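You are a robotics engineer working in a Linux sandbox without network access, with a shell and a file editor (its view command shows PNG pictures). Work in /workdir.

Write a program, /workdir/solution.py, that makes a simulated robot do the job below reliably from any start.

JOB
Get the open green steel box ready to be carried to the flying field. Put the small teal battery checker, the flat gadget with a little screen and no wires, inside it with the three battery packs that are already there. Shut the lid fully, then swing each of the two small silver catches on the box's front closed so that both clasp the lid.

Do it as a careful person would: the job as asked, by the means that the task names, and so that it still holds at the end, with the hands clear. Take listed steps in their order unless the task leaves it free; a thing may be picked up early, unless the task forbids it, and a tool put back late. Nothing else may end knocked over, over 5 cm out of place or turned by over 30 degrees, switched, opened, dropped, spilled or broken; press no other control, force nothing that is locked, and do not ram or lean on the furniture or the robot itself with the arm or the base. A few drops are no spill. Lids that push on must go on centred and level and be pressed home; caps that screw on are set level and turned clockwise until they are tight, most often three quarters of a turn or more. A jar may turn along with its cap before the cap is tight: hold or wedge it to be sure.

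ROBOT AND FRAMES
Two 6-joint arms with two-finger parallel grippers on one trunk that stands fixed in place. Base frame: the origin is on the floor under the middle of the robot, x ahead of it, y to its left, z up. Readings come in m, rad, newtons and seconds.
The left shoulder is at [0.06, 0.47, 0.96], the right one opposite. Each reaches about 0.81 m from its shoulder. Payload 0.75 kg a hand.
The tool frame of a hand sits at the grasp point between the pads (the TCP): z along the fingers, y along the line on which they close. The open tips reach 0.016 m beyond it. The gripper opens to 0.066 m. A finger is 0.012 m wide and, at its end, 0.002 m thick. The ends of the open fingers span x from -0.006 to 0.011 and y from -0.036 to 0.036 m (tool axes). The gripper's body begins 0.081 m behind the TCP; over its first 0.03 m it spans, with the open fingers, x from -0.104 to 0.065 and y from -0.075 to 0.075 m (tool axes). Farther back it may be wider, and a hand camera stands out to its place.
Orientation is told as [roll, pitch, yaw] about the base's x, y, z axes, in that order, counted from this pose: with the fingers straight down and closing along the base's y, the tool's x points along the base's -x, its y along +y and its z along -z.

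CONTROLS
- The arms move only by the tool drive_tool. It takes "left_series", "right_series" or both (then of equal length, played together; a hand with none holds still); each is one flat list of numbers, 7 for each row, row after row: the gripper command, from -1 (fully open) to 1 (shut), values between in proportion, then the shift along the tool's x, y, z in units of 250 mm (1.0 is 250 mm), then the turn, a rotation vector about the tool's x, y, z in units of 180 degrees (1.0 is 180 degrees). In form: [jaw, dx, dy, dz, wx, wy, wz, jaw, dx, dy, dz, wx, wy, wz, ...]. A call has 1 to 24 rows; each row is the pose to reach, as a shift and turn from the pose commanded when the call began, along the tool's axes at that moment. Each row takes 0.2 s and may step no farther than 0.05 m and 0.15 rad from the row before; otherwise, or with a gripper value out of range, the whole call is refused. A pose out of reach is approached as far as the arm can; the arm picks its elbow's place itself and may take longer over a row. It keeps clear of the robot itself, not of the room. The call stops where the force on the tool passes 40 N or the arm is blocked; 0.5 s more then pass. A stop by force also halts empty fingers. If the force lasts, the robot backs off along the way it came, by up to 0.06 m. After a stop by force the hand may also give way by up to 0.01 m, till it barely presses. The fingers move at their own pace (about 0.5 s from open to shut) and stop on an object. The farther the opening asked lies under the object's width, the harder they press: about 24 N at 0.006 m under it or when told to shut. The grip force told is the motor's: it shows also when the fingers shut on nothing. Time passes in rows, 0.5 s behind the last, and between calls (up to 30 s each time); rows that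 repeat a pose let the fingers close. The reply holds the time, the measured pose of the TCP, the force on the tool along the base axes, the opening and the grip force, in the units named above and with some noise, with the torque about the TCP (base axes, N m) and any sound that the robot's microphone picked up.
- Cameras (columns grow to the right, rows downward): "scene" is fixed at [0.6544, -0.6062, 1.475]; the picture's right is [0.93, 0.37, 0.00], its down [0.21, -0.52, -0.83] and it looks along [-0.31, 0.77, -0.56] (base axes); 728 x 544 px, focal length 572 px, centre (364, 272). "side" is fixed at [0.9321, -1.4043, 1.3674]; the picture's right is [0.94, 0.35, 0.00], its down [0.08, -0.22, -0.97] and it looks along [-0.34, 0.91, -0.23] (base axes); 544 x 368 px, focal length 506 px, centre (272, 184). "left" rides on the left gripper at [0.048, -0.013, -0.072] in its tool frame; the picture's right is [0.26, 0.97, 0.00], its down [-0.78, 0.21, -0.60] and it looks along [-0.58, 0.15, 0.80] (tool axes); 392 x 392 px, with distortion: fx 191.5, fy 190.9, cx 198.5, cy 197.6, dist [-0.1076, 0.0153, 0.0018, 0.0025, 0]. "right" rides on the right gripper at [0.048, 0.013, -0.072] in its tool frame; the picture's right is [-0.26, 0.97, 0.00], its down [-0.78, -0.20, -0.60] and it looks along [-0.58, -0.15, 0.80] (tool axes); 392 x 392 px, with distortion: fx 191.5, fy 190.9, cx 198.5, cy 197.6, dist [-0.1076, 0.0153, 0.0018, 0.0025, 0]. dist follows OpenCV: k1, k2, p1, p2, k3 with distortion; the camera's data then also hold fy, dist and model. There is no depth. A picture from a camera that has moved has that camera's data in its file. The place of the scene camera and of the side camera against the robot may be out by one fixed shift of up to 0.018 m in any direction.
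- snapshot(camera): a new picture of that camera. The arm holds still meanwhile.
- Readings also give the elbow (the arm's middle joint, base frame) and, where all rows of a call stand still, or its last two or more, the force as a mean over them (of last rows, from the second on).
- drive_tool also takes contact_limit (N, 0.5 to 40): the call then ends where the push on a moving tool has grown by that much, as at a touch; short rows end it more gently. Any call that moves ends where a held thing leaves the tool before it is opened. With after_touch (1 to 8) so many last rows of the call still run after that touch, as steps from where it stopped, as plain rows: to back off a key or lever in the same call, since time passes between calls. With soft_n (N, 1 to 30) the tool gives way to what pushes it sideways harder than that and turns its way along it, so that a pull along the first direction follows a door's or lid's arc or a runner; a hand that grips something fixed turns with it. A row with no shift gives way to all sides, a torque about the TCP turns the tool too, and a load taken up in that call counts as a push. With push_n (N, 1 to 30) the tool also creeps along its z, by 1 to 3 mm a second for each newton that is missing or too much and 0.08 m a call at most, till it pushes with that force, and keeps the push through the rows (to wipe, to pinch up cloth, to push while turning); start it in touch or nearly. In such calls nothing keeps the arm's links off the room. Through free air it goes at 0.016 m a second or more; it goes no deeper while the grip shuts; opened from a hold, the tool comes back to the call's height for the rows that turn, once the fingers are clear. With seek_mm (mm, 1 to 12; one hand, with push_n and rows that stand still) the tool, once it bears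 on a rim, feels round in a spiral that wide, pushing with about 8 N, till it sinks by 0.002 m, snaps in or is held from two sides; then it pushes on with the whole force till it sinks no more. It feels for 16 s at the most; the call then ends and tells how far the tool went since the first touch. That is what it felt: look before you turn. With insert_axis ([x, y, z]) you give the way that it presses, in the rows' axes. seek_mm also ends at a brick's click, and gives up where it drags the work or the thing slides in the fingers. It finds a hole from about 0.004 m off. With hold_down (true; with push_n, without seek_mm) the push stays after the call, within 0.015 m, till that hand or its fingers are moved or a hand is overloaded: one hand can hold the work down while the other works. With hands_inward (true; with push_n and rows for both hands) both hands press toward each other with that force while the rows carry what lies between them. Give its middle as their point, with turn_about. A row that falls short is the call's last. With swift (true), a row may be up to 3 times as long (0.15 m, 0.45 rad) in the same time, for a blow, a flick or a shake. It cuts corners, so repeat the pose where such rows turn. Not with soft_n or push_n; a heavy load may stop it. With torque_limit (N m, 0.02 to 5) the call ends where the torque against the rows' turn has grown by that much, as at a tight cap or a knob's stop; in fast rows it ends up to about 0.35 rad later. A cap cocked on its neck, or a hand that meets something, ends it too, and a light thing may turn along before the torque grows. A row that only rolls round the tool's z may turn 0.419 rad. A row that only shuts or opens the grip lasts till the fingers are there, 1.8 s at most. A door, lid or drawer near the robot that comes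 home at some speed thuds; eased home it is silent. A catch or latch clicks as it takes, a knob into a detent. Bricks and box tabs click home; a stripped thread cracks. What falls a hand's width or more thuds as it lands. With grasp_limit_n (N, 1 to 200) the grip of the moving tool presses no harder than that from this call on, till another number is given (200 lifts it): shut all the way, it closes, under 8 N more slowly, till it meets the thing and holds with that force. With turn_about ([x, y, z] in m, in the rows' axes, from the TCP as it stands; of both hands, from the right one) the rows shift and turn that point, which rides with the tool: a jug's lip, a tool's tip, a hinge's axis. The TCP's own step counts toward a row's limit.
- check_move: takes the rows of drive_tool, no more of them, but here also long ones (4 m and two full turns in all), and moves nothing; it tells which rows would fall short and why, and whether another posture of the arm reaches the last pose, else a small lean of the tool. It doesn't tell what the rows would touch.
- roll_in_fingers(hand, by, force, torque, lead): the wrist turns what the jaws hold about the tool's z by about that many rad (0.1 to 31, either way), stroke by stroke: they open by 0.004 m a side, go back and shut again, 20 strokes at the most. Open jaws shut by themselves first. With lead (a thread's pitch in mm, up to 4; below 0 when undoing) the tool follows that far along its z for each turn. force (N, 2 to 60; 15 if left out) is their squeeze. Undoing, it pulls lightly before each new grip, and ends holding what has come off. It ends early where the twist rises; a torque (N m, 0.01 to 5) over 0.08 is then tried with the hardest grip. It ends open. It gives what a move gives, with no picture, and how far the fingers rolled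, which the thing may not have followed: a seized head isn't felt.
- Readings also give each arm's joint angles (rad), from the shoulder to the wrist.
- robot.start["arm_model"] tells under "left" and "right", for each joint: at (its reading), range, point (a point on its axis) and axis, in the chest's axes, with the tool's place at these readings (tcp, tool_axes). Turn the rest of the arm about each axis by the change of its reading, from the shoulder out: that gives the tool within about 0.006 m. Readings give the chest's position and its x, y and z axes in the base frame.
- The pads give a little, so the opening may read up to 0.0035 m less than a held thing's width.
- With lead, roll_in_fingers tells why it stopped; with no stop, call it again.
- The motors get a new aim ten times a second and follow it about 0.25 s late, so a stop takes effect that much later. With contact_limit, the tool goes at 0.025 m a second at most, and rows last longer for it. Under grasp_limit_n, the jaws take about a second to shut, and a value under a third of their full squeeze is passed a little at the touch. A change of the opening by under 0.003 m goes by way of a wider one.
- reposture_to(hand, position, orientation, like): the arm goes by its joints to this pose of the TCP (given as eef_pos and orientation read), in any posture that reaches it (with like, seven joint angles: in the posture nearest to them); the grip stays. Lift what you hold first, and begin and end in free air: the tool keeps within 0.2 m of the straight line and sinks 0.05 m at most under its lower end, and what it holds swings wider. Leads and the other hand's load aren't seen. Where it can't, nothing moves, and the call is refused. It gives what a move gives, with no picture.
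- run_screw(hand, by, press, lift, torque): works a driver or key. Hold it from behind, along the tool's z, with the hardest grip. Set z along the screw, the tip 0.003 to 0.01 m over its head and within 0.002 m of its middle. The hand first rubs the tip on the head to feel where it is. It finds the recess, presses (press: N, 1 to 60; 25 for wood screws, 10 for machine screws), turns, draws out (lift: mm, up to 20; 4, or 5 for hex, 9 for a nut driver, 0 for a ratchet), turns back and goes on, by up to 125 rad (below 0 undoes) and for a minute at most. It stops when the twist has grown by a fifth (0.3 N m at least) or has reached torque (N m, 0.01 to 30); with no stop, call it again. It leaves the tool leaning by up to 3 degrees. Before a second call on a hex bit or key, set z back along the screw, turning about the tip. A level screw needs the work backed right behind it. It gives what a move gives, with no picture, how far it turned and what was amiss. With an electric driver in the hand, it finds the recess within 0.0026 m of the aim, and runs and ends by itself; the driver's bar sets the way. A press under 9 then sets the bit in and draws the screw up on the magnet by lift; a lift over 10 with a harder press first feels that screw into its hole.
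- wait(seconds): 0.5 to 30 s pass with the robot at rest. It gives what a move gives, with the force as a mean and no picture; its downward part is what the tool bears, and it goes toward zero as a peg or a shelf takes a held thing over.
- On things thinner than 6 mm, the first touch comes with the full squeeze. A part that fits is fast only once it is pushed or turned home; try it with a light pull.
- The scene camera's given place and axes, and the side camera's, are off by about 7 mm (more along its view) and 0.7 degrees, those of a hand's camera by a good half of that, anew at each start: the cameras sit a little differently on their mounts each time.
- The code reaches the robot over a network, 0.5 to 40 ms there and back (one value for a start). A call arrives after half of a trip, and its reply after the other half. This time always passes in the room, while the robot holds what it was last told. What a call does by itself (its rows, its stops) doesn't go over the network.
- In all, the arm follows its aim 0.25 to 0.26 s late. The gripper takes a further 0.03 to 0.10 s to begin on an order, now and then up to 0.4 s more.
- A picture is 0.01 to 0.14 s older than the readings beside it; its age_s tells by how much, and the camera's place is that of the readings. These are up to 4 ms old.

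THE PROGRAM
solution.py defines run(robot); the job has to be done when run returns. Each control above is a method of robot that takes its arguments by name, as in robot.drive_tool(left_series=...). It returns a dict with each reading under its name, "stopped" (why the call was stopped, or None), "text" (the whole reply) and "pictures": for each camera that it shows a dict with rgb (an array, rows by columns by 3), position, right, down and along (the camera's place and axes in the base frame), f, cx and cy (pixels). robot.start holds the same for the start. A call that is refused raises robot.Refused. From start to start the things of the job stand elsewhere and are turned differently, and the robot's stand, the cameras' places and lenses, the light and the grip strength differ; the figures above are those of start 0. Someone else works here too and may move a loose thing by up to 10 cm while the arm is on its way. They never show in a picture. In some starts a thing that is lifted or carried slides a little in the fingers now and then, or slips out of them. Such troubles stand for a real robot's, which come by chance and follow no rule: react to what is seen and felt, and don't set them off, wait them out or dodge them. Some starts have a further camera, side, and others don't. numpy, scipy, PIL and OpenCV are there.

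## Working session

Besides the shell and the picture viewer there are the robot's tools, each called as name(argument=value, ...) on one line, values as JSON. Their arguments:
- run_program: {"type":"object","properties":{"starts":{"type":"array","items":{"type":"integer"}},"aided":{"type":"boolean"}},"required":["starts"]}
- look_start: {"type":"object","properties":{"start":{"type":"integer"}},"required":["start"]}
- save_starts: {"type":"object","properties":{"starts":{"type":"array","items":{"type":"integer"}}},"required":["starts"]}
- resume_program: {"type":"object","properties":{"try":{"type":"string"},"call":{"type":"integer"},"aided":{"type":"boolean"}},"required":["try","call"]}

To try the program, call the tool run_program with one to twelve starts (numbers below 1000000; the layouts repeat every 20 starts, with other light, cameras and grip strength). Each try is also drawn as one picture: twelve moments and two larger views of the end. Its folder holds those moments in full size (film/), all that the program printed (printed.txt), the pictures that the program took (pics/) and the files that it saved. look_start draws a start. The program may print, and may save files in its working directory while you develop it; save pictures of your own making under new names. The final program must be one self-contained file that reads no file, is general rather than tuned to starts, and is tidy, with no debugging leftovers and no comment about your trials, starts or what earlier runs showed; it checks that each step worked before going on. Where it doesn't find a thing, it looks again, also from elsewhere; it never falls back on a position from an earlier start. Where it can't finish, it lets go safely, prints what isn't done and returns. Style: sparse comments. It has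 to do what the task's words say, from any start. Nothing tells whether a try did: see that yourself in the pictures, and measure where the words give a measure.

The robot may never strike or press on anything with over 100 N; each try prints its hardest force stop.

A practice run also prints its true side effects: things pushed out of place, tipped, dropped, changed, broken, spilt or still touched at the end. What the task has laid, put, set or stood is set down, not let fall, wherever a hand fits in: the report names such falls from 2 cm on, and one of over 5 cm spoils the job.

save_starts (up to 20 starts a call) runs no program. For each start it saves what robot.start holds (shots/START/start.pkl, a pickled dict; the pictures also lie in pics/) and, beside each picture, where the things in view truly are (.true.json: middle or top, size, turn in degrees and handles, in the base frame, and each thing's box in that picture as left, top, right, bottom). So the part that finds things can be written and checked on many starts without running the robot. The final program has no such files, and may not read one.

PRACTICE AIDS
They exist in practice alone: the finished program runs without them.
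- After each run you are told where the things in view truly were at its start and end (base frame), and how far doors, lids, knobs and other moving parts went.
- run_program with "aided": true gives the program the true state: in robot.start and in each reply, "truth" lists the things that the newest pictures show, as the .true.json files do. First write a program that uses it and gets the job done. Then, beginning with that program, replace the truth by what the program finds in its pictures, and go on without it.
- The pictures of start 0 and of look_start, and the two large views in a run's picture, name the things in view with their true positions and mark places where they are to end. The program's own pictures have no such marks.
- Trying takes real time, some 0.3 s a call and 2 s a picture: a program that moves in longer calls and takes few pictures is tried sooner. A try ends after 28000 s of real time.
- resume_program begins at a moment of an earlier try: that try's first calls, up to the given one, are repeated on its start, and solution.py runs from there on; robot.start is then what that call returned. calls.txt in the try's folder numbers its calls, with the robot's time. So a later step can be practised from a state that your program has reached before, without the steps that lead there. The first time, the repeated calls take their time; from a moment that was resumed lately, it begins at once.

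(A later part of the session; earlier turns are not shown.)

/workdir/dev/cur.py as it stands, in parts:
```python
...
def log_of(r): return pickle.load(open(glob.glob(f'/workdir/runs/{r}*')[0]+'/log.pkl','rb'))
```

```bash
cd /workdir && cat src/e_arm.py src/f_plans.py
```

```text
# ------------------------------------------------------------------ motion

REST = np.array([0, -0.25, 1.55, 0, 1.84, 0])


def strain(path):
    """A cost for postures that are stretched, folded, near a joint's end or near the wrist's dead point."""
    q = np.array(path)
    room = np.minimum(q - LOW, HIGH - q).min(0)
    return np.maximum(0.3 - room, 0).sum() * 2 + max(0.45 - q[:, 4].min(), 0) * 3


class Arm(Chain):
    """Drives one arm to true poses, making up for its offsets, sag and joint friction."""

    def __init__(self, robot, hand, room):
        super().__init__(robot.start, hand)
        self.robot, self.room, self.belief = robot, room, room.belief
        room.arms.append(self)
        self.reply = robot.start
        self.q = self.measured(self.reading(robot.start), self.joints(robot.start))
        self.slack = np.zeros(6)
        self.opening = FULL_OPEN
        self.held = None
        self.lens = inverse(self.reading(robot.start)) @ View(robot.start["pictures"][hand]).pose
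        self.finger_views = []

    def measured(self, T, near):
        q = self.solve(T, near)
        return near if q is None or near[2] < 0.3 else near + wrap(q - near)

    def friction(self, q):
        return (np.array([2.6, 2.5, 6.5, 2.1, 4.5, 3.3]) + self.load(q) * [0, 20.4, 2.5, 0, 0, 0]) * 1e-3

    def sag(self, q):
        return self.load(q) * [0, -0.027, -0.0093, 0, 0, 0]

    def tool(self, q=None, x=None):
        q = self.q if q is None else q
        return self.forward(q + self.belief.offsets(self.hand, q, x))

    def eye(self, x=None):
        """The camera's true pose in the tool frame."""
        return self.belief.mount(self.hand, x) @ self.lens

    def camera(self, x=None):
        return self.tool(x=x) @ self.eye(x)

    @property
    def other(self):
        return self.room.arms[1 - self.room.arms.index(self)]

    @property
    def width(self):
        return self.reply[self.hand + "_gripper_width"]

    @property
    def gripping(self):
        return self.opening == 0 and 0.036 < self.width < 0.056

    def hold(self, C):
        """Note the checker at C as held, its +x end being the free one."""
        self.held = inverse(self.tool()) @ C
        if carry(inverse(self.held), FINGERTIP)[0] > 0:
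            self.held = self.held @ ABOUT

    def body(self, q=None, touching=False):
        """Points on the hand, its load and the links, with their radii."""
        q = self.q if q is None else q
        T = self.tool(q)
        local = [GRIPPER, fingers(self.width)[:, 6 * touching:].reshape(-1, 3)]
        if self.held is not None and not touching:
            local.append(rim(-CHECKER, CHECKER, self.held))
        hand, elbow = carry(T, np.vstack(local)), self.elbow(q)
        links = np.linspace(carry(T, -Z * HAND), elbow, 9)
        return np.vstack([hand, links]), np.r_[np.zeros(len(hand)), np.full(len(links), 0.042)]

    def look(self):
        view = View(self.robot.snapshot(camera=self.hand)["pictures"][self.hand])
        q = self.measured(view.pose @ inverse(self.lens), self.q)
        self.slack, self.q = self.slack + self.q - q, q
        return self.place_view(view)

    def place_view(self, view):
        """Give a picture its true camera pose; the first ones of the open hand show how the camera sits."""
        if self.width > FULL_OPEN - 0.002 and len(self.finger_views) < 3:
            self.finger_views.append(view)
            M, spot = inverse(self.lens), np.array([0, 0, 0.005])
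            seen = carry(M, spot + finger_shift(self.finger_views, M, self.width))
            noise = 0.004 / len(self.finger_views)**1.5
            self.belief.update(lambda x: carry(inverse(self.eye(x)), spot) - seen, np.eye(3) * noise**2)
        view.pose = self.camera()
        view.hidden = finger_mask(view, inverse(self.eye()), self.width)
        return view

    def drive(self, path, rest=1, touch=False, **options):
        """Play a path of joint readings, a row each. Returns why it stopped, or None."""
        aims, last, slack = [self.q + self.slack + self.sag(self.q)], self.q, self.slack
        for q in path:
            play = self.friction(q)
            slack = np.clip(slack + 10 * (q - last), -play, play)
            if len(aims) == 1:
                aims.append(last + slack + self.sag(last))
            aims.append(q + slack + self.sag(q))
            last = q
        poses = [self.forward(aims[0])]
        for q in aims[1:]:
            poses += line(poses[-1], self.forward(q), 0.047, 0.14)
        poses += [poses[-1]] * rest
        jaw = float(np.clip(1 - 2 * self.opening / FULL_OPEN, -1, 1))
        before, stopped = self.q, None
        for first in range(0, len(poses) - 1, 24):
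            rows = []
            for T in poses[first + 1:first + 25]:
                d = twist(inverse(poses[first]) @ T)
                rows += [jaw, *(d[3:] / 0.25).tolist(), *(d[:3] / np.pi).tolist()]
            self.reply = self.robot.drive_tool(**{self.hand + "_series": rows}, **options)
            stopped = self.reply["stopped"]
            if stopped:
                break
        self.q = self.measured(self.reading(self.reply), self.joints(self.reply))
        self.slack = np.zeros(6) if stopped else wrap(aims[-1] - self.sag(self.q) - self.q)
        if not touch and not stopped:
            play = self.friction(self.q)
            sliding = (np.abs(self.q - before) > 0.006) & (np.abs(slack) > 0.99 * self.friction(last))
            self.slack = np.where(sliding, slack, np.clip(self.slack, -play, play))
        if self.held is not None and not self.gripping:
            self.held = None
            raise Trouble("the checker has left the fingers")
        return stopped

    def joint_path(self, poses, near=None):
        """Joint readings that put the tool truly at these poses without a jump, or None."""
        path = []
        for T in poses:
            q = self.solve(T, near)
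            if q is None:
                return None
            q = q - self.belief.offsets(self.hand, q)
            if (q < LOW).any() or (q > HIGH).any() or (path and np.abs(q - near).max() > 0.9):
                return None
            path.append(q)
            near = q
        return path

    def follow(self, poses, **options):
        path = self.joint_path(poses, self.q)
        if path is None:
            raise Trouble(f"the {self.hand} arm cannot reach")
        return self.drive(path, **options)

    def move(self, T, step=0.015, **options):
        return self.follow(line(self.tool(), T, step), **options)

    def grip(self, opening, **options):
        self.opening = opening
        return self.drive([], rest=4, touch=True, **options)

    def swing(self, postures):
        path = []
        for a, b in zip([self.q] + postures, postures):
            reach = np.linalg.norm(self.forward(a)[:3, 3] - self.forward(b)[:3, 3])
            path += list(np.linspace(a, b, int(max(reach / 0.03, np.abs(b - a).max() / 0.1)) + 2)[1:])
        return path

    def travel(self, goal):
        """Go to a posture by a way that is clear."""
        self.belief.loosen_arm(self.hand, 0.002)
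        ends = [self.q, goal]
        gaps = [self.room.clearance(self, q) - 0.004 for q in ends]
        places = [self.forward(q)[:3, 3] for q in ends]

        def clear(q, margin):
            away = np.linalg.norm(self.forward(q)[:3, 3] - places, axis=1)
            return self.room.clearance(self, q) >= min(margin, *(gaps + 8 * margin * away))

        def raised(q, by):
            path = self.joint_path([shifted(self.tool(q), Z * by)], q)
            return path or [q - [0, by / 0.6, 0, 0, 0, 0]]

        ways = [[]] + [way for by in (0.06, 0.15) for way in (
            raised(self.q, by), raised(goal, by), raised(self.q, by) + raised(goal, by))]
        high = [np.r_[q[0], REST[1:3], q[3:]] for q in ends]
        ways += [raised(self.q, by) + high + raised(goal, by) for by in (0.06, 0.15)]
        chance = np.random.default_rng(0)
        ways += [[np.clip(q + chance.normal(0, 0.3, 6), LOW, HIGH) for q in ends] for _ in range(150)]
        for margin, way in itertools.product((0.03, 0.012), ways):
            path = self.swing(way + [goal])
            if all(clear(q, margin) for q in path):
                if self.drive(path):
                    raise Trouble(f"the {self.hand} arm was stopped on its way")
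                return
        raise Trouble(f"the {self.hand} arm has no clear way")

    def withdraw(self):
        """Open an empty hand and draw it back from whatever it is close to."""
        if self.held is None and self.opening < FULL_OPEN:
            self.grip(FULL_OPEN)
        if self.held is None and self.room.clearance(self, self.q) < 0.03:
            ways = [self.joint_path(line(self.tool(), T), self.q)
                    for T in (backed(self.tool(), 0.05), shifted(self.tool(), Z * 0.05))]
            self.drive(max((way for way in ways if way), default=[], key=lambda way: self.room.clearance(self, way[-1])))

    def park(self):
        if np.abs(self.q - REST).max() > 0.1:
            self.travel(REST)

    def best(self, options, margin, touching=False, gap=None):
        """Of (cost, poses, ...) options the one this arm does best: (cost, joint path, option), or None."""
        ranked = []
        for option in options:
            path = self.joint_path(option[1])
            if path and min(q[4] for q in path) > 0.12:
                ranked.append((option[0] + strain(path) + 0.03 * np.abs(path[0] - self.q).sum(), path, option))
        gap = gap or (lambda path, option: min(self.room.clearance(self, q, touching) for q in path))
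        best = None
        for cost, path, option in sorted(ranked, key=lambda item: item[0]):
            if best and cost >= best[0]:
                break
            free = gap(path, option)
            cost += 60 * max(margin + 0.012 - free, 0)
            if free >= margin and (not best or cost < best[0]):
                best = cost, path, option
        return best

    def viewpoint(self, target, way, reach):
        """A posture from which the camera sees a point clear of the fingers, looking about this way."""
        ray, options = unit((-0.27, 0, 1)), []
        for lean in itertools.product(np.tan(np.radians(np.arange(-45, 46, 15))), repeat=2):
            for yaw in np.arange(12) * np.pi / 6:
                R = axes((*lean, -1), turn(Z * yaw)[:, 0])
                cost = 4 * np.linalg.norm(R @ ray - unit(way))
                if cost < 3:
                    options += [(cost + 10 * abs(far - reach), [pose(target - R @ (ray * far + self.lens[:3, 3]), R)])
                                for far in (reach, reach + 0.06)]
        return self.best(options, 0.025)

    def face(self, target, way, reach):
        found = self.viewpoint(target, way, reach)
        if found:
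            self.travel(found[1][0])
            return self.look()


# ------------------------------------------------------------------- plans

ABOUT = pose(R=turn(Z * np.pi))
GRASPS = list(itertools.product(np.radians([0, 10, 20, 30, 35, 40, 45, 50]), (1, -1)))


def backed(T, by):
    return T @ pose(-Z * by)


def grasp_pose(pitch, flip, skew=0.0, roll=0.0):
    """In the checker's frame: the hand across its -x end, leaning out over that end."""
    R = turn(Z * skew) @ turn(X * roll) @ axes((np.sin(pitch), 0, -np.cos(pitch)), -X * flip)
    tips = (-0.015, 0, 0.0035 + 0.004 * np.sin(pitch) + 0.025 * abs(roll) - CHECKER[2])
    return pose(tips - R @ FINGERTIP, R)


def hover(T):
    return shifted(backed(T, 0.03), Z * 0.035)


def resting_pose(held, x, yaw, tilt):
    """In the box's frame: the hand, midway between front and back, with the checker on the free floor."""
    T = pose(R=turn(Y * tilt)) @ inverse(held)
    T = pose(R=turn(Z * (yaw + np.arctan(T[0, 1] / T[1, 1])))) @ T
    lowest = carry(T @ held, corners(0.001 - CHECKER, CHECKER - 0.001))[:, 2].min()
    return shifted(T, (x, -backed(T, 0.09)[1, 3], 0.004 - lowest))


def plan_place(arm, held):
    B, options = arm.belief.box(), []
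    for x, yaw, tilt in itertools.product((0.097, 0.107), np.radians([0, -8, 8]), np.radians([0, 8, 15, -8, -15])):
        T = B @ resting_pose(held, x, yaw, tilt)
        options.append((4 * abs(tilt) + abs(yaw) + 20 * (x - 0.097), [shifted(T, Z * h) for h in (0.14, 0.07, 0.03, 0)],
                        x, yaw, tilt))
    return arm.best(options, 0.005, True)


def place_costs(arm):
    """For each grasp with which an arm can lay the checker into the box, how well it does so."""
    plans = {grasp: plan_place(arm, inverse(grasp_pose(*grasp))) for grasp in GRASPS}
    return {grasp: plan[0] for grasp, plan in plans.items() if plan}


def taking_costs(giver, costs):
    """Of a taker's grasps those that fit beside the giver's hand, which is given in the checker's frame."""
    hand = np.vstack([GRIPPER, fingers(FULL_OPEN)[:, 2:].reshape(-1, 3)])
    gaps = {grasp: cdist(carry(giver, hand), carry(ABOUT @ grasp_pose(*grasp), hand)).min() for grasp in costs}
    return {grasp: costs[grasp] + 60 * max(0.035 - gap, 0) for grasp, gap in gaps.items() if gap > 0.015}


def onward_costs(arm, costs):
    """For each grasp of an arm, how well the checker gets into the box, if need be through the other hand."""
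    onward = dict(costs[arm])
    for grasp in set(GRASPS) - set(onward):
        taking = taking_costs(grasp_pose(*grasp), costs[arm.other])
        if taking:
            onward[grasp] = 4 + min(taking.values())
    return onward


def plan_pick(arm, C, onward):
    options = []
    for grasp, end, skew, roll in itertools.product(onward, (np.eye(4), ABOUT), np.radians([0, -10, 10, -20, 20]),
                                                    np.radians([0, -5, 5])):
        G = end @ grasp_pose(*grasp, skew, roll)
        options.append((onward[grasp] + 0.5 * grasp[0] + 8 * skew**2 + 8 * abs(roll), [hover(C @ G), C @ G], G))
    return arm.best(options, 0.012, True)


def pushed(C, point, way, length):
    """Where the checker ends when a fingertip at a point of its rim goes straight on without sliding."""
    way, lever = C[:3, :3] @ way, np.cross(Z, point)
    for _ in range(8):
        force = np.linalg.solve(np.eye(3) + np.outer(lever, lever) / 0.04**2, C[:3, :3].T @ way * length / 8)
        C = C @ pose(force, turn(Z * (lever @ force) / 0.04**2))
    return C


def awkwardness(arm, C):
    """A cost for a checker that lies far off and crosswise, or close by the box."""
    away = (C[:3, 3] - arm.shoulder)[:2]
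    far, crosswise = np.linalg.norm(away), abs(np.sin(heading(C[:3, 0]) - heading(away)))
    beside = (np.abs(carry(inverse(arm.belief.box()), C[:3, 3])) - BOX)[:2].max()
    return (2 * np.arcsin(crosswise) * np.clip((far - 0.52) / 0.1, 0, 1.3) + 20 * max(far - 0.66, 0)
            + 20 * max(0.09 - beside, 0))


def plan_nudge(arm, C, view):
    """A push or pull with shut fingers that leaves the checker easier to grip, and on the bench."""
    away = C[:3, :3].T @ unit((C[:3, 3] - arm.shoulder) * [1, 1, 0])
    hands = [pose(R=axes(turn(Z * aside) @ away * np.sin(pitch) - Z * np.cos(pitch), away) @ turn(Z * roll))
             for pitch, aside, roll in itertools.product(np.radians([10, 25, 35, 45]), np.radians([0, -25, 25, -50, 50]),
                                                         np.arange(4) * np.pi / 2)]
    tips, options = fingers(0, 15, -0.01).reshape(-1, 3), []
    for (normal, along), sign, offset, length in itertools.product(((X, Y), (Y, X)), (1, -1), (-1, 0, 1), (0.02, 0.032)):
        way, point = -sign * normal, sign * normal * CHECKER + offset * along * (CHECKER - 0.009)
        after = pushed(C, point, way, length)
        gain = awkwardness(arm, C) - awkwardness(arm, after)
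        ahead = after[:3, 3] + 0.045 * unit(after[:3, 3] - C[:3, 3]) - Z * CHECKER[2]
        if gain < 0.2 or view.off_bench(ahead):
            continue
        for T in hands:
            points = carry(T, tips)
            low = points[:, 2].min()
            beside = points[points[:, 2] < low + 2 * CHECKER[2] - 0.005]
            lead = way * (beside @ way).max() + along * (beside @ along).mean() + Z * (low + CHECKER[2] - 0.003)
            first, last = (C @ shifted(T, point - lead + way * by) for by in (-0.009, length))
            options.append((max(-way @ T[:3, 2], 0) - 2 * gain, [hover(first), first, last, hover(last)]))
    return arm.best(options, 0.008, True)


def plan_handover(giver, costs):
    """Where in the air the hands meet: (cost, taker's path, (cost, poses, giver's path, taker's grasp))."""
    taker, room, B = giver.other, giver.room, giver.belief.box()
    taking = taking_costs(inverse(giver.held), costs[taker])
    across, options = heading(taker.shoulder - giver.shoulder), []
    for x, y, z, yaw, tilt in itertools.product((0.05, 0.13, 0.21, 0.28), (-0.06, 0), (0.12, 0.17, 0.22),
                                                np.radians(np.arange(-60, 61, 15)), np.radians([0, -20, 20])):
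        C = pose(carry(B, (x, y, z)), turn(Z * (across + yaw)) @ turn(Y * tilt))
        T = C @ inverse(giver.held)
        path = giver.joint_path([T, backed(T, 0.06)])
        if not path:
            continue
        for grasp in sorted(taking, key=taking.get)[:2]:
            G = ABOUT @ grasp_pose(*grasp)
            options.append((taking[grasp] + strain(path) + abs(tilt) + 4 * z - 2 * x, [backed(C @ G, 0.06), C @ G], path, G))

    def gap(path, option):
        far = giver.body(option[2][0])
        return min(room.clearance(giver, option[2][0], other=taker.body(REST)) - 0.01,
                   *(room.clearance(taker, q, True, other=far) for q in path))

    return taker.best(options, 0.012, gap=gap)


def fork_opening(slopes):
    slope = np.abs(slopes).max()
    return min((0.024 + 0.016 * np.tan(slope)) / np.cos(slope), FULL_OPEN)


def fork_pose(angle, slopes, lean, flip):
    """In the box's frame: the hand astride the lid's tab. Past upright, the lower finger bears the lid."""
    slope = np.interp(angle, (0.1, LID_OPEN), slopes[::-1])
    depth = np.interp(angle, (0.1, 0.25), (0.0115, 0.017))
    opening = fork_opening(slopes)
    play = (opening * np.cos(slope) - depth * abs(np.tan(slope))) / 2
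    rise = np.interp(angle, (1.2, LID_OPEN), (play, 0)) - depth * np.tan(slope) / 2
    tips = TAB + (0.008 * np.sin(lean), depth + opening / 2 * abs(np.sin(slope)), rise)
    R = axes((np.tan(lean), np.cos(slope), -np.sin(slope)), X * flip)
    return lid_pose(angle) @ pose(tips - R @ FINGERTIP, R)


def catch_push(side, angle, tilt, lean, flip):
    """In the box's frame: the open hand with one fingertip on the thumb fin of a catch at this angle."""
    R = axes((side * np.tan(lean), np.tan(tilt), -1), Y * flip)
    finger = -side * np.sign(R[0, 1]) * Y * FULL_OPEN / 2
    return pose(carry(catch_pose(side, angle), (-side * 0.0015, -0.011, -0.019)) - R @ (FINGERTIP + finger), R)


def plan_lid(arm):
    B, room, options = arm.belief.box(), arm.room, []
    angles = np.minimum(np.radians([105, 80, 60, 40, 20, 8, 0]), room.lid)
    for lean, first, last, flip in itertools.product(np.radians(np.arange(-50, 51, 10)), np.radians([-50, -40, -30, -15, 0, 15]),
                                                     np.radians([25, 35, 45, 52]), (1, -1)):
        way = (first, last), lean, flip
        poses = [B @ fork_pose(angle, *way) for angle in angles]
        options.append((abs(lean) / 2 + abs(first + 0.1) + 2 * abs(last - 0.7),
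                        [backed(poses[0], 0.05), *poses, backed(poses[-1], 0.05)], way))
    lids = [room.lid, *angles, 0]
    return arm.best(options, 0.006, gap=lambda path, _: min(room.clearance(arm, q, True, a) for q, a in zip(path, lids)))


def plan_catch(arm, side):
    B, options = arm.belief.box(), []
    for way in itertools.product(np.radians([20, 25, 30, 35, 40]), np.radians([-5, 5, 15, 25, 35, 45]), (1, -1)):
        poses = [B @ catch_push(side, angle, *way) for angle in np.radians([85, 40, -10])]
        options.append((2 * abs(way[0] - 0.5) + abs(way[1] - 0.2), [backed(poses[0], 0.07), *poses], way))
    return arm.best(options, 0.002, True)
```

```bash
cd /workdir && cat src/g_job.py; ls runs dev; cat dev/again.py dev/fake.py dev/ov.py dev/cur.py
```

```text
# --------------------------------------------------------------------- job

def spreads(*values):
    """A covariance of turns about x, y, z and shifts along them."""
    return np.diag(values)**2


def apart(A, B):
    """How far two poses lie apart, a turn counted at the checker's end."""
    d = twist(inverse(A) @ B)
    return np.linalg.norm(d[3:]) + CHECKER[0] * np.linalg.norm(d[:3])


class Job:
    def __init__(self, robot):
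        self.robot, self.belief = robot, Belief()
        self.room = Room(self.belief)
        self.arms = [Arm(robot, hand, self.room) for hand in HANDS]
        pictures = robot.start["pictures"]
        self.views = [arm.place_view(View(pictures[arm.hand])) for arm in self.arms]
        self.views += [View(picture) for name, picture in pictures.items() if name not in HANDS]
        self.surveyed, self.busy = [], None
        self.checker = self.checker_view = None

    def fixed_views(self):
        names = [name for name in self.robot.start["pictures"] if name not in HANDS]
        return [View(self.robot.snapshot(camera=name)["pictures"][name]) for name in names]

    # The box

    def box_fits(self, view):
        shape, prior = box_shape(self.room.lid), spreads(0.02, 0.02, 0.1, 0.03, 0.03, 0.02)
        return [Fit(view, shape, inverse(view.pose) @ B, prior) for B in spot_box(view, self.room.lid)]

    def find_box(self, views):
        found = []
        for view in views:
            fit = max(self.box_fits(view), key=lambda fit: fit.count, default=None)
            if fit and fit.share > 0.55 and fit.count > 120:
                found.append((fit.count, view.pose @ fit.M))
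        if not found:
            return False
        best = max(found, key=lambda item: item[0])[1]
        x, y, _ = np.mean([B[:3, 3] for _, B in found if apart(B, best) < 0.07], axis=0)
        self.belief.put_box(flat_pose(x, y, BENCH, heading(best[:3, 0])))
        return True

    def see_box(self, arm, view):
        """Learn from the box in a hand's picture, if it shows there."""
        loose = spreads(0.08, 0.08, 0.08, 0.03, 0.03, 0.03)
        fit = Fit(view, box_shape(self.room.lid), inverse(view.pose) @ self.belief.box(), loose, 0.1)
        if fit.share < 0.65:
            fit = max([fit] + self.box_fits(view), key=lambda fit: fit.count)
            fit = Fit(view, box_shape(self.room.lid), fit.M, loose)
        note('box', arm, fit)
        if fit.share < 0.55 or fit.count < 80:
            return False

        def miss(x):
            return twist(inverse(fit.M) @ inverse(arm.camera(x)) @ self.belief.box(x))

        noise = fit.cov + spreads(0.003, 0.003, 0.003, 0.0007, 0.0007, 0.0007)
        note('miss', miss(self.belief.x), self.belief.surprise(miss, noise))
        if self.belief.surprise(miss, noise) > 7:
            self.belief.loosen_box(0.1, 0.3)
        self.belief.update(miss, noise)
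        view.pose = arm.camera()
        return True

    def look_at_box(self, arm, way, target=(0, -0.06, 0.08), reach=0.26):
        B = self.belief.box()
        view = arm.face(carry(B, target), B[:3, :3] @ way, reach)
        return view if view and self.see_box(arm, view) else None

    def survey(self, arm):
        """Learn an arm's errors from three views of the box."""
        arm.other.park()
        self.busy = arm
        if arm in self.surveyed:
            return
        side = np.sign(-carry(inverse(self.belief.box()), arm.shoulder)[0])
        views = [self.look_at_box(arm, way) for way in ((0.3 * side, 0.5, -1), (0, 1, -1), (0.7 * side, 0.7, -1))]
        if not any(views):
            raise Trouble(f"the {arm.hand} hand does not see the box")
        self.views += [view for view in views if view]
        self.surveyed.append(arm)

    # The checker

    def hints(self):
        """Places where the pictures not yet searched seem to show the checker, likeliest first."""
        views, self.views, guesses, places = self.views, [], [], []
        for view in views:
            for match, C in spot_checkers(view, self.belief.box()[2, 3]):
                if match > 0.3 and min(np.linalg.norm(C[:3, 3] - arm.shoulder) for arm in self.arms) < 0.95:
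                    guesses.append([*C[:3, 3], match**4 * unit(view.pose[:3, 3] - C[:3, 3])[2]**2])
        guesses = np.array(guesses)
        while len(guesses):
            near = cdist(guesses[:, :3], guesses[:, :3]) < 0.07
            group = near[(near @ guesses[:, 3]).argmax()]
            places.append(np.average(guesses[group, :3], axis=0, weights=guesses[group, 3]))
            guesses = guesses[~group]
        return places

    def likely_places(self):
        """Where to look for the checker: where it was, where pictures hint at it, then all round the box."""
        if self.checker is not None:
            self.views = []
            yield self.checker
        yield from map(pose, self.hints()[:2])
        self.park()
        self.views += self.fixed_views()
        yield from map(pose, self.hints()[:3])
        for x, y in ((0.3, 0), (0.05, 0), (0.45, -0.1), (0.3, 0.15), (0.1, -0.2), (-0.25, -0.1)):
            yield self.belief.box() @ pose((x, y, CHECKER[2]))
            yield from map(pose, self.hints()[:1])

    def lying_checker(self, view, near, within):
        """The checker's pose where a hand's picture shows it lying near a pose, or None."""
        guesses = [C for match, C in spot_checkers(view, near[2, 3] - CHECKER[2])
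                   if match > 0.5 and np.linalg.norm(C[:3, 3] - near[:3, 3]) < within]
        prior, best = spreads(0.03, 0.03, 0.3, 0.02, 0.02, 0.004), None
        for C, span in [(C, 0) for C in guesses] + [(near, 0.06)]:
            fit = Fit(view, checker_shape(), inverse(view.pose) @ C, prior, span, (6, 4, 3, 3, 2.5, 2.5))
            note('lying', view, fit)
            if fit.share > 0.68 and fit.count > (best.count if best else 24):
                best = fit
        if best:
            C = view.pose @ best.M
            yaw = heading(near[:3, 0]) + wrap(2 * (heading(C[:3, 0]) - heading(near[:3, 0]))) / 2
            return flat_pose(*C[:3, 3], yaw)

    def in_box(self, C):
        return (np.abs(carry(inverse(self.belief.box()), C[:3, 3]))[:2] < BOX[:2]).all()

    def find_checker(self):
        for near in self.likely_places():
            place = near[:3, 3]
            arm = min(self.arms, key=lambda arm: np.linalg.norm(place - arm.shoulder) + 0.05 * (arm is not self.busy))
            self.survey(arm)
            slant = 0.15 if self.in_box(near) else 0.5
            view = arm.face(place, slant * unit((place - arm.shoulder) * [1, 1, 0]) - Z, 0.22)
            if view:
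                self.views.append(view)
                found = self.lying_checker(view, near, 0.25)
                if found is not None:
                    self.checker, self.checker_view = found, view
                    return arm
        self.checker = None
        raise Trouble("the checker is nowhere to be seen")

    def held_checker(self, arm, view, holder):
        """The checker's pose in a holder's fingers, as a hand's picture shows it, or None."""
        hand = inverse(view.pose) @ holder.tool()
        view.hidden = np.maximum(view.hidden, finger_mask(view, hand, holder.width))
        prior = spreads(0.05, 0.2, 0.2, 0.008, 0.003, 0.005) if arm is holder else spreads(*[0.06] * 3, *[0.008] * 3)
        fit = Fit(view, checker_shape(), hand @ holder.held, prior, 0.08)
        note('held', view, fit, hand @ holder.held)
        if fit.share > 0.5 and fit.count > 20:
            return view.pose @ fit.M

    def gauge_grip(self, arm):
        view = arm.look()
        C = self.held_checker(arm, view, arm)
        if C is not None:
            arm.hold(C)
        return view

    def still_there(self, arm):
        """Look at the checker from close by, and tell whether it has stayed where it was."""
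        before, seen = self.checker, self.lying_checker(arm.look(), self.checker, 0.05)
        if seen is not None:
            self.checker = seen
        return seen is not None and apart(seen, before) < 0.02

    def nudge(self, arm):
        plan = plan_nudge(arm, self.checker, self.checker_view)
        if not plan:
            raise Trouble("the checker cannot be gripped where it lies")
        poses = inverse(self.checker) @ np.array(plan[2][1])
        note('nudge', plan[0], poses[1][:3], poses[2][:3, 3] * 1000)
        arm.opening = FULL_OPEN
        arm.travel(plan[1][0])
        if self.still_there(arm):
            arm.grip(0.004)
            for T in self.checker @ poses[1:]:
                arm.move(T, 0.01)
                arm.look()
            arm.grip(FULL_OPEN)

    def pick(self, arm):
        costs = {each: place_costs(each) for each in self.arms}
        if not plan_pick(arm, self.checker, costs[arm]) and arm.other not in self.surveyed:
            self.survey(arm.other)
            arm.other.park()
        plan = plan_pick(arm, self.checker, onward_costs(arm, costs))
        note('pick', plan)
        if not plan:
            return self.nudge(arm)
        grasp = plan[2][2]
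        arm.opening = FULL_OPEN
        arm.travel(plan[1][0])
        for height in (0.012, 0):
            if not self.still_there(arm):
                raise Trouble("the checker is not where it was")
            arm.move(shifted(self.checker @ grasp, Z * height))
        note('at', arm, self.checker @ grasp)
        arm.grip(0)
        note('gripped', arm)
        if not arm.gripping:
            raise Trouble("the fingers missed the checker")
        arm.hold(self.checker)
        arm.move(shifted(arm.tool(), Z * 0.05))
        self.gauge_grip(arm)

    def hand_over(self, giver):
        taker = giver.other
        plan = plan_handover(giver, {taker: place_costs(taker)})
        if not plan:
            raise Trouble("the hands cannot meet")
        _, _, giver_path, grasp = plan[2]
        note('handover', plan)
        giver.travel(giver_path[0])
        self.gauge_grip(giver)
        taker.opening = FULL_OPEN
        taker.travel(plan[1][0])
        for back in (0.025, 0):
            C = self.held_checker(taker, taker.look(), giver)
            if C is None:
                raise Trouble("the taking hand does not see the checker")
            taker.move(backed(C @ grasp, back))
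            note('at', taker, backed(C @ grasp, back))
        taker.grip(0)
        note('gripped', taker)
        if not taker.gripping:
            raise Trouble("the taking hand missed the checker")
        taker.hold(C)
        giver.held = None
        giver.grip(FULL_OPEN)
        giver.move(backed(giver.tool(), 0.06))
        giver.park()
        self.gauge_grip(taker)

    def place(self, arm, plan):
        note('place', plan)
        arm.travel(plan[1][0])
        self.see_box(arm, self.gauge_grip(arm))
        plan = plan_place(arm, arm.held)
        if not plan:
            raise Trouble("the checker has shifted in the fingers")
        above, _, near, down = plan[2][1]
        arm.move(above)
        arm.move(near)
        note('at', arm, near)
        arm.look()
        arm.move(shifted(down, -0.002 * Z), 0.006, touch=True)
        note('at', arm, down)
        arm.look()
        C, arm.held = down @ arm.held, None
        self.checker = flat_pose(*C[:2, 3], self.belief.box()[2, 3] + 0.003 + CHECKER[2], heading(C[:3, 0]))
        arm.grip(FULL_OPEN)
        arm.move(above)

    def stow_checker(self):
        for _ in range(14):
            holder = next((arm for arm in self.arms if arm.held is not None), None)
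            try:
                if holder:
                    plan = plan_place(holder, holder.held)
                    self.place(holder, plan) if plan else self.hand_over(holder)
                    continue
                arm = self.find_checker()
                if self.in_box(self.checker):
                    return
                self.pick(arm)
            except Trouble as trouble:
                print(f"Trying again: {trouble}.")
                note('trouble', trouble)
                for arm in self.arms:
                    arm.withdraw()
        raise Trouble("the checker could not be put into the box")

    def park(self):
        for arm in self.arms:
            arm.park()

    # The lid and the catches

    def readiest(self, planner):
        plans = [(plan[0] + (arm not in self.surveyed), arm) for arm in self.arms for plan in [planner(arm)] if plan]
        return min(plans, key=lambda item: item[0])[1] if plans else None

    def shut_lid(self):
        self.park()
        arm = self.readiest(plan_lid)
        self.survey(arm)
        self.look_at_box(arm, (0, 1, -0.7), (0, 0, 0.13))
        _, path, (_, _, way) = plan_lid(arm)
        note('lid', arm, way)
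        B = self.belief.box()
        arm.opening = fork_opening(way[0])
        arm.travel(path[0])
        arm.move(B @ fork_pose(self.room.lid, *way))
        angles = np.r_[np.arange(self.room.lid, 0.14, -0.07), np.arange(0.14, -0.04, -0.0175)]
        arm.follow([B @ fork_pose(angle, *way) for angle in angles], touch=True)
        arm.opening = FULL_OPEN
        arm.move(backed(B @ fork_pose(angles[-1], *way), 0.05))
        self.room.lid = 0
        self.look_at_box(arm, (0, 1, -0.7), (0, -0.08, 0.08), 0.24)

    def close_catch(self, side):
        self.park()
        arm = self.readiest(lambda arm: plan_catch(arm, side))
        if not arm:
            raise Trouble("no hand reaches the catch")
        self.survey(arm)
        self.look_at_box(arm, (0, 0.6, -1), CATCH * [side / 2, 1, 1], 0.22)
        _, path, (_, _, way) = plan_catch(arm, side)
        note('catch', arm, way)
        B = self.belief.box()
        arm.opening = FULL_OPEN
        arm.travel(path[0])
        arm.look()
        arm.move(B @ catch_push(side, np.radians(85), *way))
        arm.look()
        arm.follow([B @ catch_push(side, angle, *way) for angle in np.radians(np.arange(80, -21, -10))], touch=True)
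        arm.look()
        T = B @ catch_push(side, np.radians(25), *way)
        arm.move(T, 0.006)
        arm.move(backed(T, 0.07))
        self.look_at_box(arm, (0, 1, -0.7), CATCH * [side / 2, 1, 1], 0.2)


def run(robot):
    job = Job(robot)
    job.find_box(job.views)
    job.stow_checker()
    job.shut_lid()
    for side in (-1, 1):
        job.close_catch(side)
    job.park()
dev:
a.py
again.py
base.py
c1.py
c2.py
cur.py
e1.py
e2.py
e3.py
e4.py
e5.py
f1.py
f2.py
f3.py
f4.py
fake.py
hook.py
k1.py
kin.py
lib.py
ov.py
p1.py
p2.py
p3.py
p4.py
p5.py
r1.py
r2.py
r3.py
replay.py
sheet.py
t1.py
t10.py
t11.py
t2.py
t3.py
t4.py
t5.py
t6.py
t7.py
t8.py
t9.py
vis.py
zoom.py

runs:
002_start0
003_start0
004_start0
004_start8
005_start0
006_start0
007_start10
007_start6
008_start10
008_start16
008_start6
008_start7
009_start10
009_start18
009_start32
009_start7
"""Replay a try offline with its own solution.py up to a call; returns the namespace and the job."""
import glob,pickle,sys,os,numpy as np,gc
class Done(BaseException): pass
def again(run,upto=None):
    d=glob.glob(f'/workdir/runs/{run}*')[0];st,log=pickle.load(open(d+'/log.pkl','rb'));src=open(d+'/solution.py').read();src=src[:src.index('import pickle as _pk')]
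    ns={'note':lambda *a:None};exec(src,ns);jobs=[];init=ns['Job'].__init__
    def spy(self,r): jobs.append(self);init(self,r)
    ns['Job'].__init__=spy
    class Rb:
        start=st;Refused=Exception;k=0
        def __getattr__(s,n):
            def g(**kw):
                if s.k>=(len(log) if upto is None else upto): raise Done
                assert log[s.k][0]==n,(s.k,n);s.k+=1;return log[s.k-1][2]
            return g
    try: ns['run'](Rb())
    except Done: pass
    except ns['Trouble'] as e: print('Trouble',e)
    return ns,jobs[0]
from dev.cur import *
from dev.vis import load_truth
class Fake:
    def __init__(s,i): s.start=start_of(i)
def setup(i):
    B,C=load_truth(i);bel=Belief();bel.put_box(B);room=Room(bel);rb=Fake(i)
    L,R=Arm(rb,'left',room),Arm(rb,'right',room);L.q=REST.copy();R.q=REST.copy()
    return B,C@pose(Z*CHECKER[2],turn(Z*np.pi/2)),room,L,R
"""overlay noted fits: ov RUN kinds [calls]"""
from dev.replay import *
run=sys.argv[1];kinds=sys.argv[2].split(',');only=set(map(int,sys.argv[3:]))
d=glob.glob(f'/workdir/runs/{run}*')[0];st,log=pickle.load(open(d+'/log.pkl','rb'));N=pickle.load(open(d+'/notes.pkl','rb'));ims=[];lab=[];seen=set()
for n,k,M,*rest in N:
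    if k not in kinds or (only and n not in only) or (n,k) in seen: continue
    seen.add((n,k));name,kw,r=log[n-1];v=View(r['pictures'][kw['camera']])
    if k=='box':
        im=canvas(v,2,0.7);P,uv,nn,ch=box_shape(rest[0]).edges(v,M);dots(im,uv,(0,0,255),2,1);im=cv2.resize(im,(600,600),interpolation=cv2.INTER_AREA)
    else:
        K=4;im=canvas(v,K,0.7);P,uv,nn,ch=checker_shape().edges(v,M);dots(im,uv,(0,0,255),K,2)
        c=(np.clip(v.project(M[:3,3]),0,391)*K).astype(int);im=cv2.copyMakeBorder(im,300,300,300,300,0);im=im[c[1]:c[1]+600,c[0]:c[0]+600]
    ims.append(im);lab.append(f'{n} {k}')
sheet(ims,min(4,len(ims)),'v/s.png',480,lab)
import glob,pickle,json,time,sys
exec(''.join(open(f).read() for f in sorted(glob.glob('/workdir/src/*.py'))),globals())
np.set_printoptions(precision=1,suppress=True,linewidth=200,floatmode='fixed')
def truth0(i):
    th={}
    for f in glob.glob(f'/workdir/shots/{i}/pics/*.true.json'):
        for t in json.load(open(f))['things']: th.setdefault(t['name'],t)
    return th
def start_of(i): return pickle.load(open(f'/workdir/shots/{i}/start.pkl','rb'))
def log_of(r): return pickle.load(open(glob.glob(f'/workdir/runs/{r}*')[0]+'/log.pkl','rb'))
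```

```bash
cd /workdir && cat dev/sheet.py dev/replay.py | head -60; cat runs/008_start10/notes.txt | cut -c1-200; ls runs/008_start10 runs/008_start10/film
```

```text
import sys,pickle,cv2,numpy as np,glob
def sheet(ims,cols,out,size=None,labels=None):
    if size: ims=[cv2.resize(im,(size,int(size*im.shape[0]/im.shape[1])),interpolation=cv2.INTER_CUBIC if size>im.shape[1] else cv2.INTER_AREA) for im in ims]
    h=max(i.shape[0] for i in ims);w=max(i.shape[1] for i in ims)
    rows=(len(ims)+cols-1)//cols;S=np.zeros((rows*h,cols*w,3),np.uint8)
    for k,im in enumerate(ims):
        im=im.copy()
        if labels: cv2.putText(im,str(labels[k]),(4,16),0,0.5,(0,255,255),1)
        S[k//cols*h:k//cols*h+im.shape[0],k%cols*w:k%cols*w+im.shape[1]]=im
    cv2.imwrite(out,S)
if __name__=='__main__':
    cols,size=int(sys.argv[1]),int(sys.argv[2]);fs=sys.argv[3:]
    sheet([cv2.imread(f) for f in fs],cols,'v/s.png',size,[f.split('/')[-1][:-4] for f in fs])
from dev.cur import *
from dev.zoom import zoom
from dev.sheet import sheet
def snaps(run):
    """(call no, hand, picture, last drive reply, truth dict)"""
    st,log=log_of(run);last=st;out=[];tr={t['name']:t for t in st.get('truth',[])}
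    for k,(n,kw,r) in enumerate(log,1):
        tr={**tr,**{t['name']:t for t in r.get('truth',[])}}
        if n=='snapshot': out.append((k,kw['camera'],r['pictures'][kw['camera']],last,tr))
        elif 'left_eef_pos' in r: last=r
    return st,out
def rig(st):
    class Rb: start=st
    bel=Belief();room=Room(bel);arms={h:Arm(Rb,h,room) for h in HANDS}
    for h,a in arms.items(): a.place_view(View(st['pictures'][h]))
    return bel,room,arms
def view_of(arms,cam,pic,last):
    v=View(pic)
    if cam in arms:
        a=arms[cam];a.reply=last;a.q=a.measured(v.pose@inverse(a.lens),a.joints(last));a.place_view(v)
    return v
def canvas(v,k=2,g=0.6): return cv2.resize(cv2.cvtColor((255*(v.rgb/255)**g).astype(np.uint8),cv2.COLOR_RGB2BGR),None,fx=k,fy=k,interpolation=cv2.INTER_CUBIC)
def dots(im,uv,c,k=2,r=1):
    for p in uv: cv2.circle(im,tuple(np.round((p+.5)*k-.5).astype(int).tolist()),r,c,-1)
def wire(im,v,M,low,high,c,k=2):
    C=corners(low,high)
    for i,j in itertools.combinations(range(8),2):
        if bin(i^j).count('1')==1:
            uv=(v.project(carry(M,np.linspace(C[i],C[j],8)))+.5)*k-.5;cv2.polylines(im,[(uv*8).astype(np.int32)],False,c,1,cv2.LINE_AA,3)
[3] box right 0.81 301
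[3]    miss [-69.9   1.5  21.7  13.7  -8.4 -15.0] surprise 2.1
[5] box right 0.85 359
[5]    miss [ -9.1 -16.9  -6.6   1.7  -0.8  -1.3] surprise 2.0
[7] box right 0.87 362
[7]    miss [ 2.6  1.3 -1.3  0.7 -0.1  1.0] surprise 0.8
[9] lying 0.99 67 [ 495.6 -329.6  748.6] yaw 140 ([0.501, -0.341, 0.761], 50.0, 0)
[9] lying 0.18 14 [ 513.2 -343.3  757.9] yaw -6 ([0.501, -0.341, 0.761], 50.0, 0)
[9] pick ('0.5', [array([0.0, 0.0, 0.0])])
[11] lying 1.00 105 [ 495.4 -332.1  749.9] yaw 140 ([0.501, -0.341, 0.761], 50.0, 0)
[11] lying 0.99 104 [ 495.4 -332.1  749.9] yaw -40 ([0.501, -0.341, 0.761], 50.0, 0)
[13] lying 0.99 118 [ 496.2 -331.4  750.7] yaw 140 ([0.501, -0.341, 0.761], 50.0, 0)
[13] lying 0.99 118 [ 496.2 -331.5  750.7] yaw -40 ([0.501, -0.341, 0.761], 50.0, 0)
[14] at right [-0.6  1.6  1.6 -0.7 -1.4 -0.1] [1.1, 0.2, 6.2]
[15] gripped right 0.043 29.4
[17] held 0.99 96 [ 495.1 -332.4  799.9] yaw -40 change [-19.6  -0.2   5.0  -0.1  -1.8   0.4] ([0.5, -0.342, 0.81], 50.0, 1)
[17] place ('0.4', [np.float64(0.1), np.float64(0.0), np.float64(0.0)])
[20] held 0.88 102 [437.5 -83.8 895.2] yaw -91 change [39.9 11.0 -0.4 -0.4  0.2  0.4] ([0.445, -0.093, 0.905], -1.0, 1)
[20] box right 0.78 80
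[20]    miss [-41.9 -26.3 -20.5  -9.3   0.9  -0.8] surprise 6.6
[22] at right [-0.6 -0.6 -2.2  1.0 -0.3  0.3] [0.6, 0.5, 4.2]
[24] at right [-4.1  1.8  3.6  0.6 -0.7 -0.5] [3.3, 2.6, 7.5]
[30] lying 1.00 66 [424.0 -93.3 751.9] yaw 88 ([0.441, -0.101, 0.764], 0.0, 0)
[30] lying 1.00 66 [424.0 -93.3 751.8] yaw -92 ([0.441, -0.101, 0.764], 0.0, 0)
[34] box right 0.86 329
[34]    miss [-14.2 -25.1  -9.8   9.2  -4.1  -2.6] surprise 3.9
[34] lid right ((np.float64(-0.8726646259971648), np.float64(0.6108652381980153)), np.float64(-0.5235987755982988), 1)
[38] None ['heard: thud']
[41] box right 0.92 307
[41]    miss [-5.2 -2.2  5.4 -4.6 -2.9 -0.3] surprise 2.5
[44] box right 0.98 308
[44]    miss [16.3 15.7 -3.9  0.2  7.5  3.2] surprise 3.9
[44] catch right (np.float64(0.5235987755982988), np.float64(0.4363323129985824), 1)
[55] box right 0.86 279
[55]    miss [-6.3 -8.6  3.8  2.0 -3.2 -2.2] surprise 2.3
[58] box right 0.96 298
[58]    miss [16.9 15.5  3.7 -0.5  1.4  2.7] surprise 4.0
[58] catch right (np.float64(0.5235987755982988), np.float64(0.08726646259971647), 1)
[70] box right 0.89 247
[70]    miss [-2.0 -7.9 -7.3  1.6 -2.9 -3.6] surprise 2.6
runs/008_start10:
calls.txt
film
film.png
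log.pkl
notes.pkl
notes.txt
pics
printed.txt
solution.py

runs/008_start10/film:
00_0s.png
01_15s.png
02_29s.png
03_44s.png
04_56s.png
05_73s.png
06_85s.png
07_99s.png
08_116s.png
09_134s.png
10_150s.png
11_162s.png
```

View /workdir/start0/pics/000_scene.png

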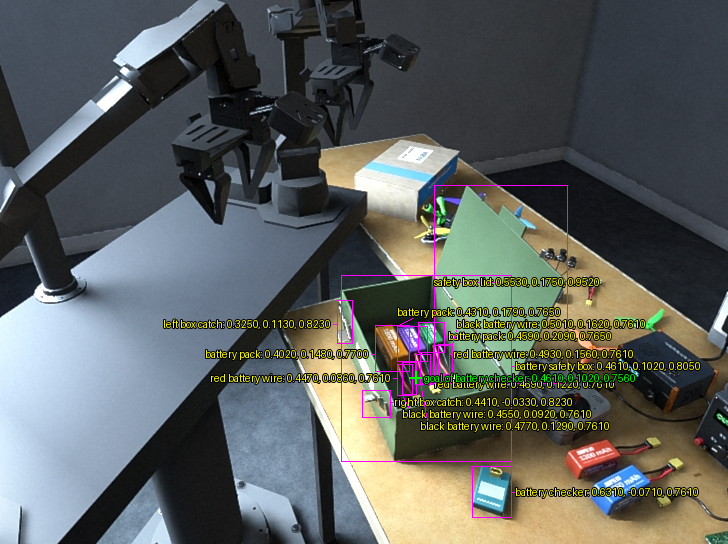

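```bash
cd /workdir && cut -c1-220 runs/008_start10/calls.txt | sed -n 33,42p; cat > dev/l1.py <<'E'
from dev.cur import *
for run in ('006_start0','008_start10','008_start16'):
    st,log=log_of(run)
    for k,(n,kw,r) in enumerate(log,1):
        if 'thud' in r['text']:
            print(run,k)
            for j in range(k-3,k+2):
                n2,kw2,r2=log[j-1]
                if n2!='drive_tool': continue
                h='left' if 'left_series' in kw2 else 'right'
                print(j,h,len(kw2[h+'_series'])//7,r2['clock'],r2[h+'_eef_pos'],r2[h+'_ft_force'],r2[h+'_gripper_width'],[ (t['name'],t['centre'],t.get('tilt')) for t in r2.get('truth',[]) if 'lid' in t['name']], 'thud' in r2['text'])
E
python3 -m dev.l1; grep -n "lid" runs/008_start16/notes.txt; grep -n -A22 "def shut_lid" runs/006_start0/solution.py;  grep -n -A14 "^def fork_" runs/006_start0/solution.py
```

```text
33 73.3 s drive_tool
34 73.3 s snapshot
35 78.3 s drive_tool
36 80.0 s drive_tool
37 85.3 s drive_tool
38 88.6 s drive_tool
39 90.4 s drive_tool
40 93.7 s drive_tool
41 93.8 s snapshot
42 98.6 s drive_tool
008_start10 38
35 right 20 78.3 [0.5538, -0.0324, 1.0675] [22.4, 21.4, 6.4] 0.066 [('safety box lid', [0.564, 0.003, 0.952], None)] False
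36 right 6 80.0 [0.5794, -0.0096, 1.0339] [-23.1, -21.6, -7.7] 0.066 [('safety box lid', [0.564, 0.003, 0.952], None)] False
37 right 24 85.3 [0.3552, 0.018, 0.9492] [1.1, 0.8, 4.0] 0.066 [('safety box lid', [0.447, 0.005, 0.888], None)] False
38 right 14 88.6 [0.3336, 0.0241, 0.8881] [2.6, -1.1, 4.4] 0.066 [('safety box lid', [0.443, 0.005, 0.862], None)] True
39 right 6 90.4 [0.298, 0.0008, 0.9108] [5.0, 13.6, -8.5] 0.066 [('safety box lid', [0.443, 0.005, 0.862], None)] False
008_start16 61
58 left 12 125.9 [0.5614, 0.2012, 1.0971] [-11.9, 4.0, -3.1] 0.0429 [('safety box lid', [0.55, 0.161, 0.952], None)] False
59 left 6 127.7 [0.5713, 0.1739, 1.0587] [4.2, -0.4, 6.9] 0.0429 [('safety box lid', [0.55, 0.161, 0.952], None)] False
60 left 24 133.0 [0.4003, 0.0101, 0.9315] [-2.2, 5.3, 1.5] 0.0432 [('safety box lid', [0.468, 0.078, 0.887], None)] False
61 left 14 136.3 [0.3912, -0.0022, 0.8769] [-4.9, 18.3, 4.0] 0.0429 [('safety box lid', [0.465, 0.076, 0.862], None)] True
62 left 6 138.0 [0.3473, -0.0095, 0.901] [5.9, -19.5, -6.4] 0.0659 [('safety box lid', [0.465, 0.076, 0.862], None)] False
40:[56] lid left ((np.float64(0.0), np.float64(0.6108652381980153)), np.float64(0.5235987755982988), -1)
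811:def fork_opening(slopes):
812-    slope = np.abs(slopes).max()
813-    return min((0.024 + 0.016 * np.tan(slope)) / np.cos(slope), FULL_OPEN)
814-
815-
816:def fork_pose(angle, slopes, lean, flip):
817-    """The hand astride the lid's tab; from steeper than upright down, the lower finger bears it."""
818-    slope = np.interp(angle, (0.1, LID_OPEN), slopes[::-1])
819-    depth = np.interp(angle, (0.1, 0.25), (0.0115, 0.017))
820-    opening = fork_opening(slopes)
821-    play = (opening * np.cos(slope) - depth * abs(np.tan(slope))) / 2
822-    rise = np.interp(angle, (1.2, LID_OPEN), (play, 0)) - depth * np.tan(slope) / 2
823-    tips = TAB + (0.008 * np.sin(lean), depth + opening / 2 * abs(np.sin(slope)), rise)
824-    R = axes((np.tan(lean), np.cos(slope), -np.sin(slope)), X * flip)
825-    return lid_pose(angle) @ pose(tips - R @ FINGERTIP, R)
826-
827-
828-def backed(T, by):
829-    return T @ pose(-Z * by)
830-
```

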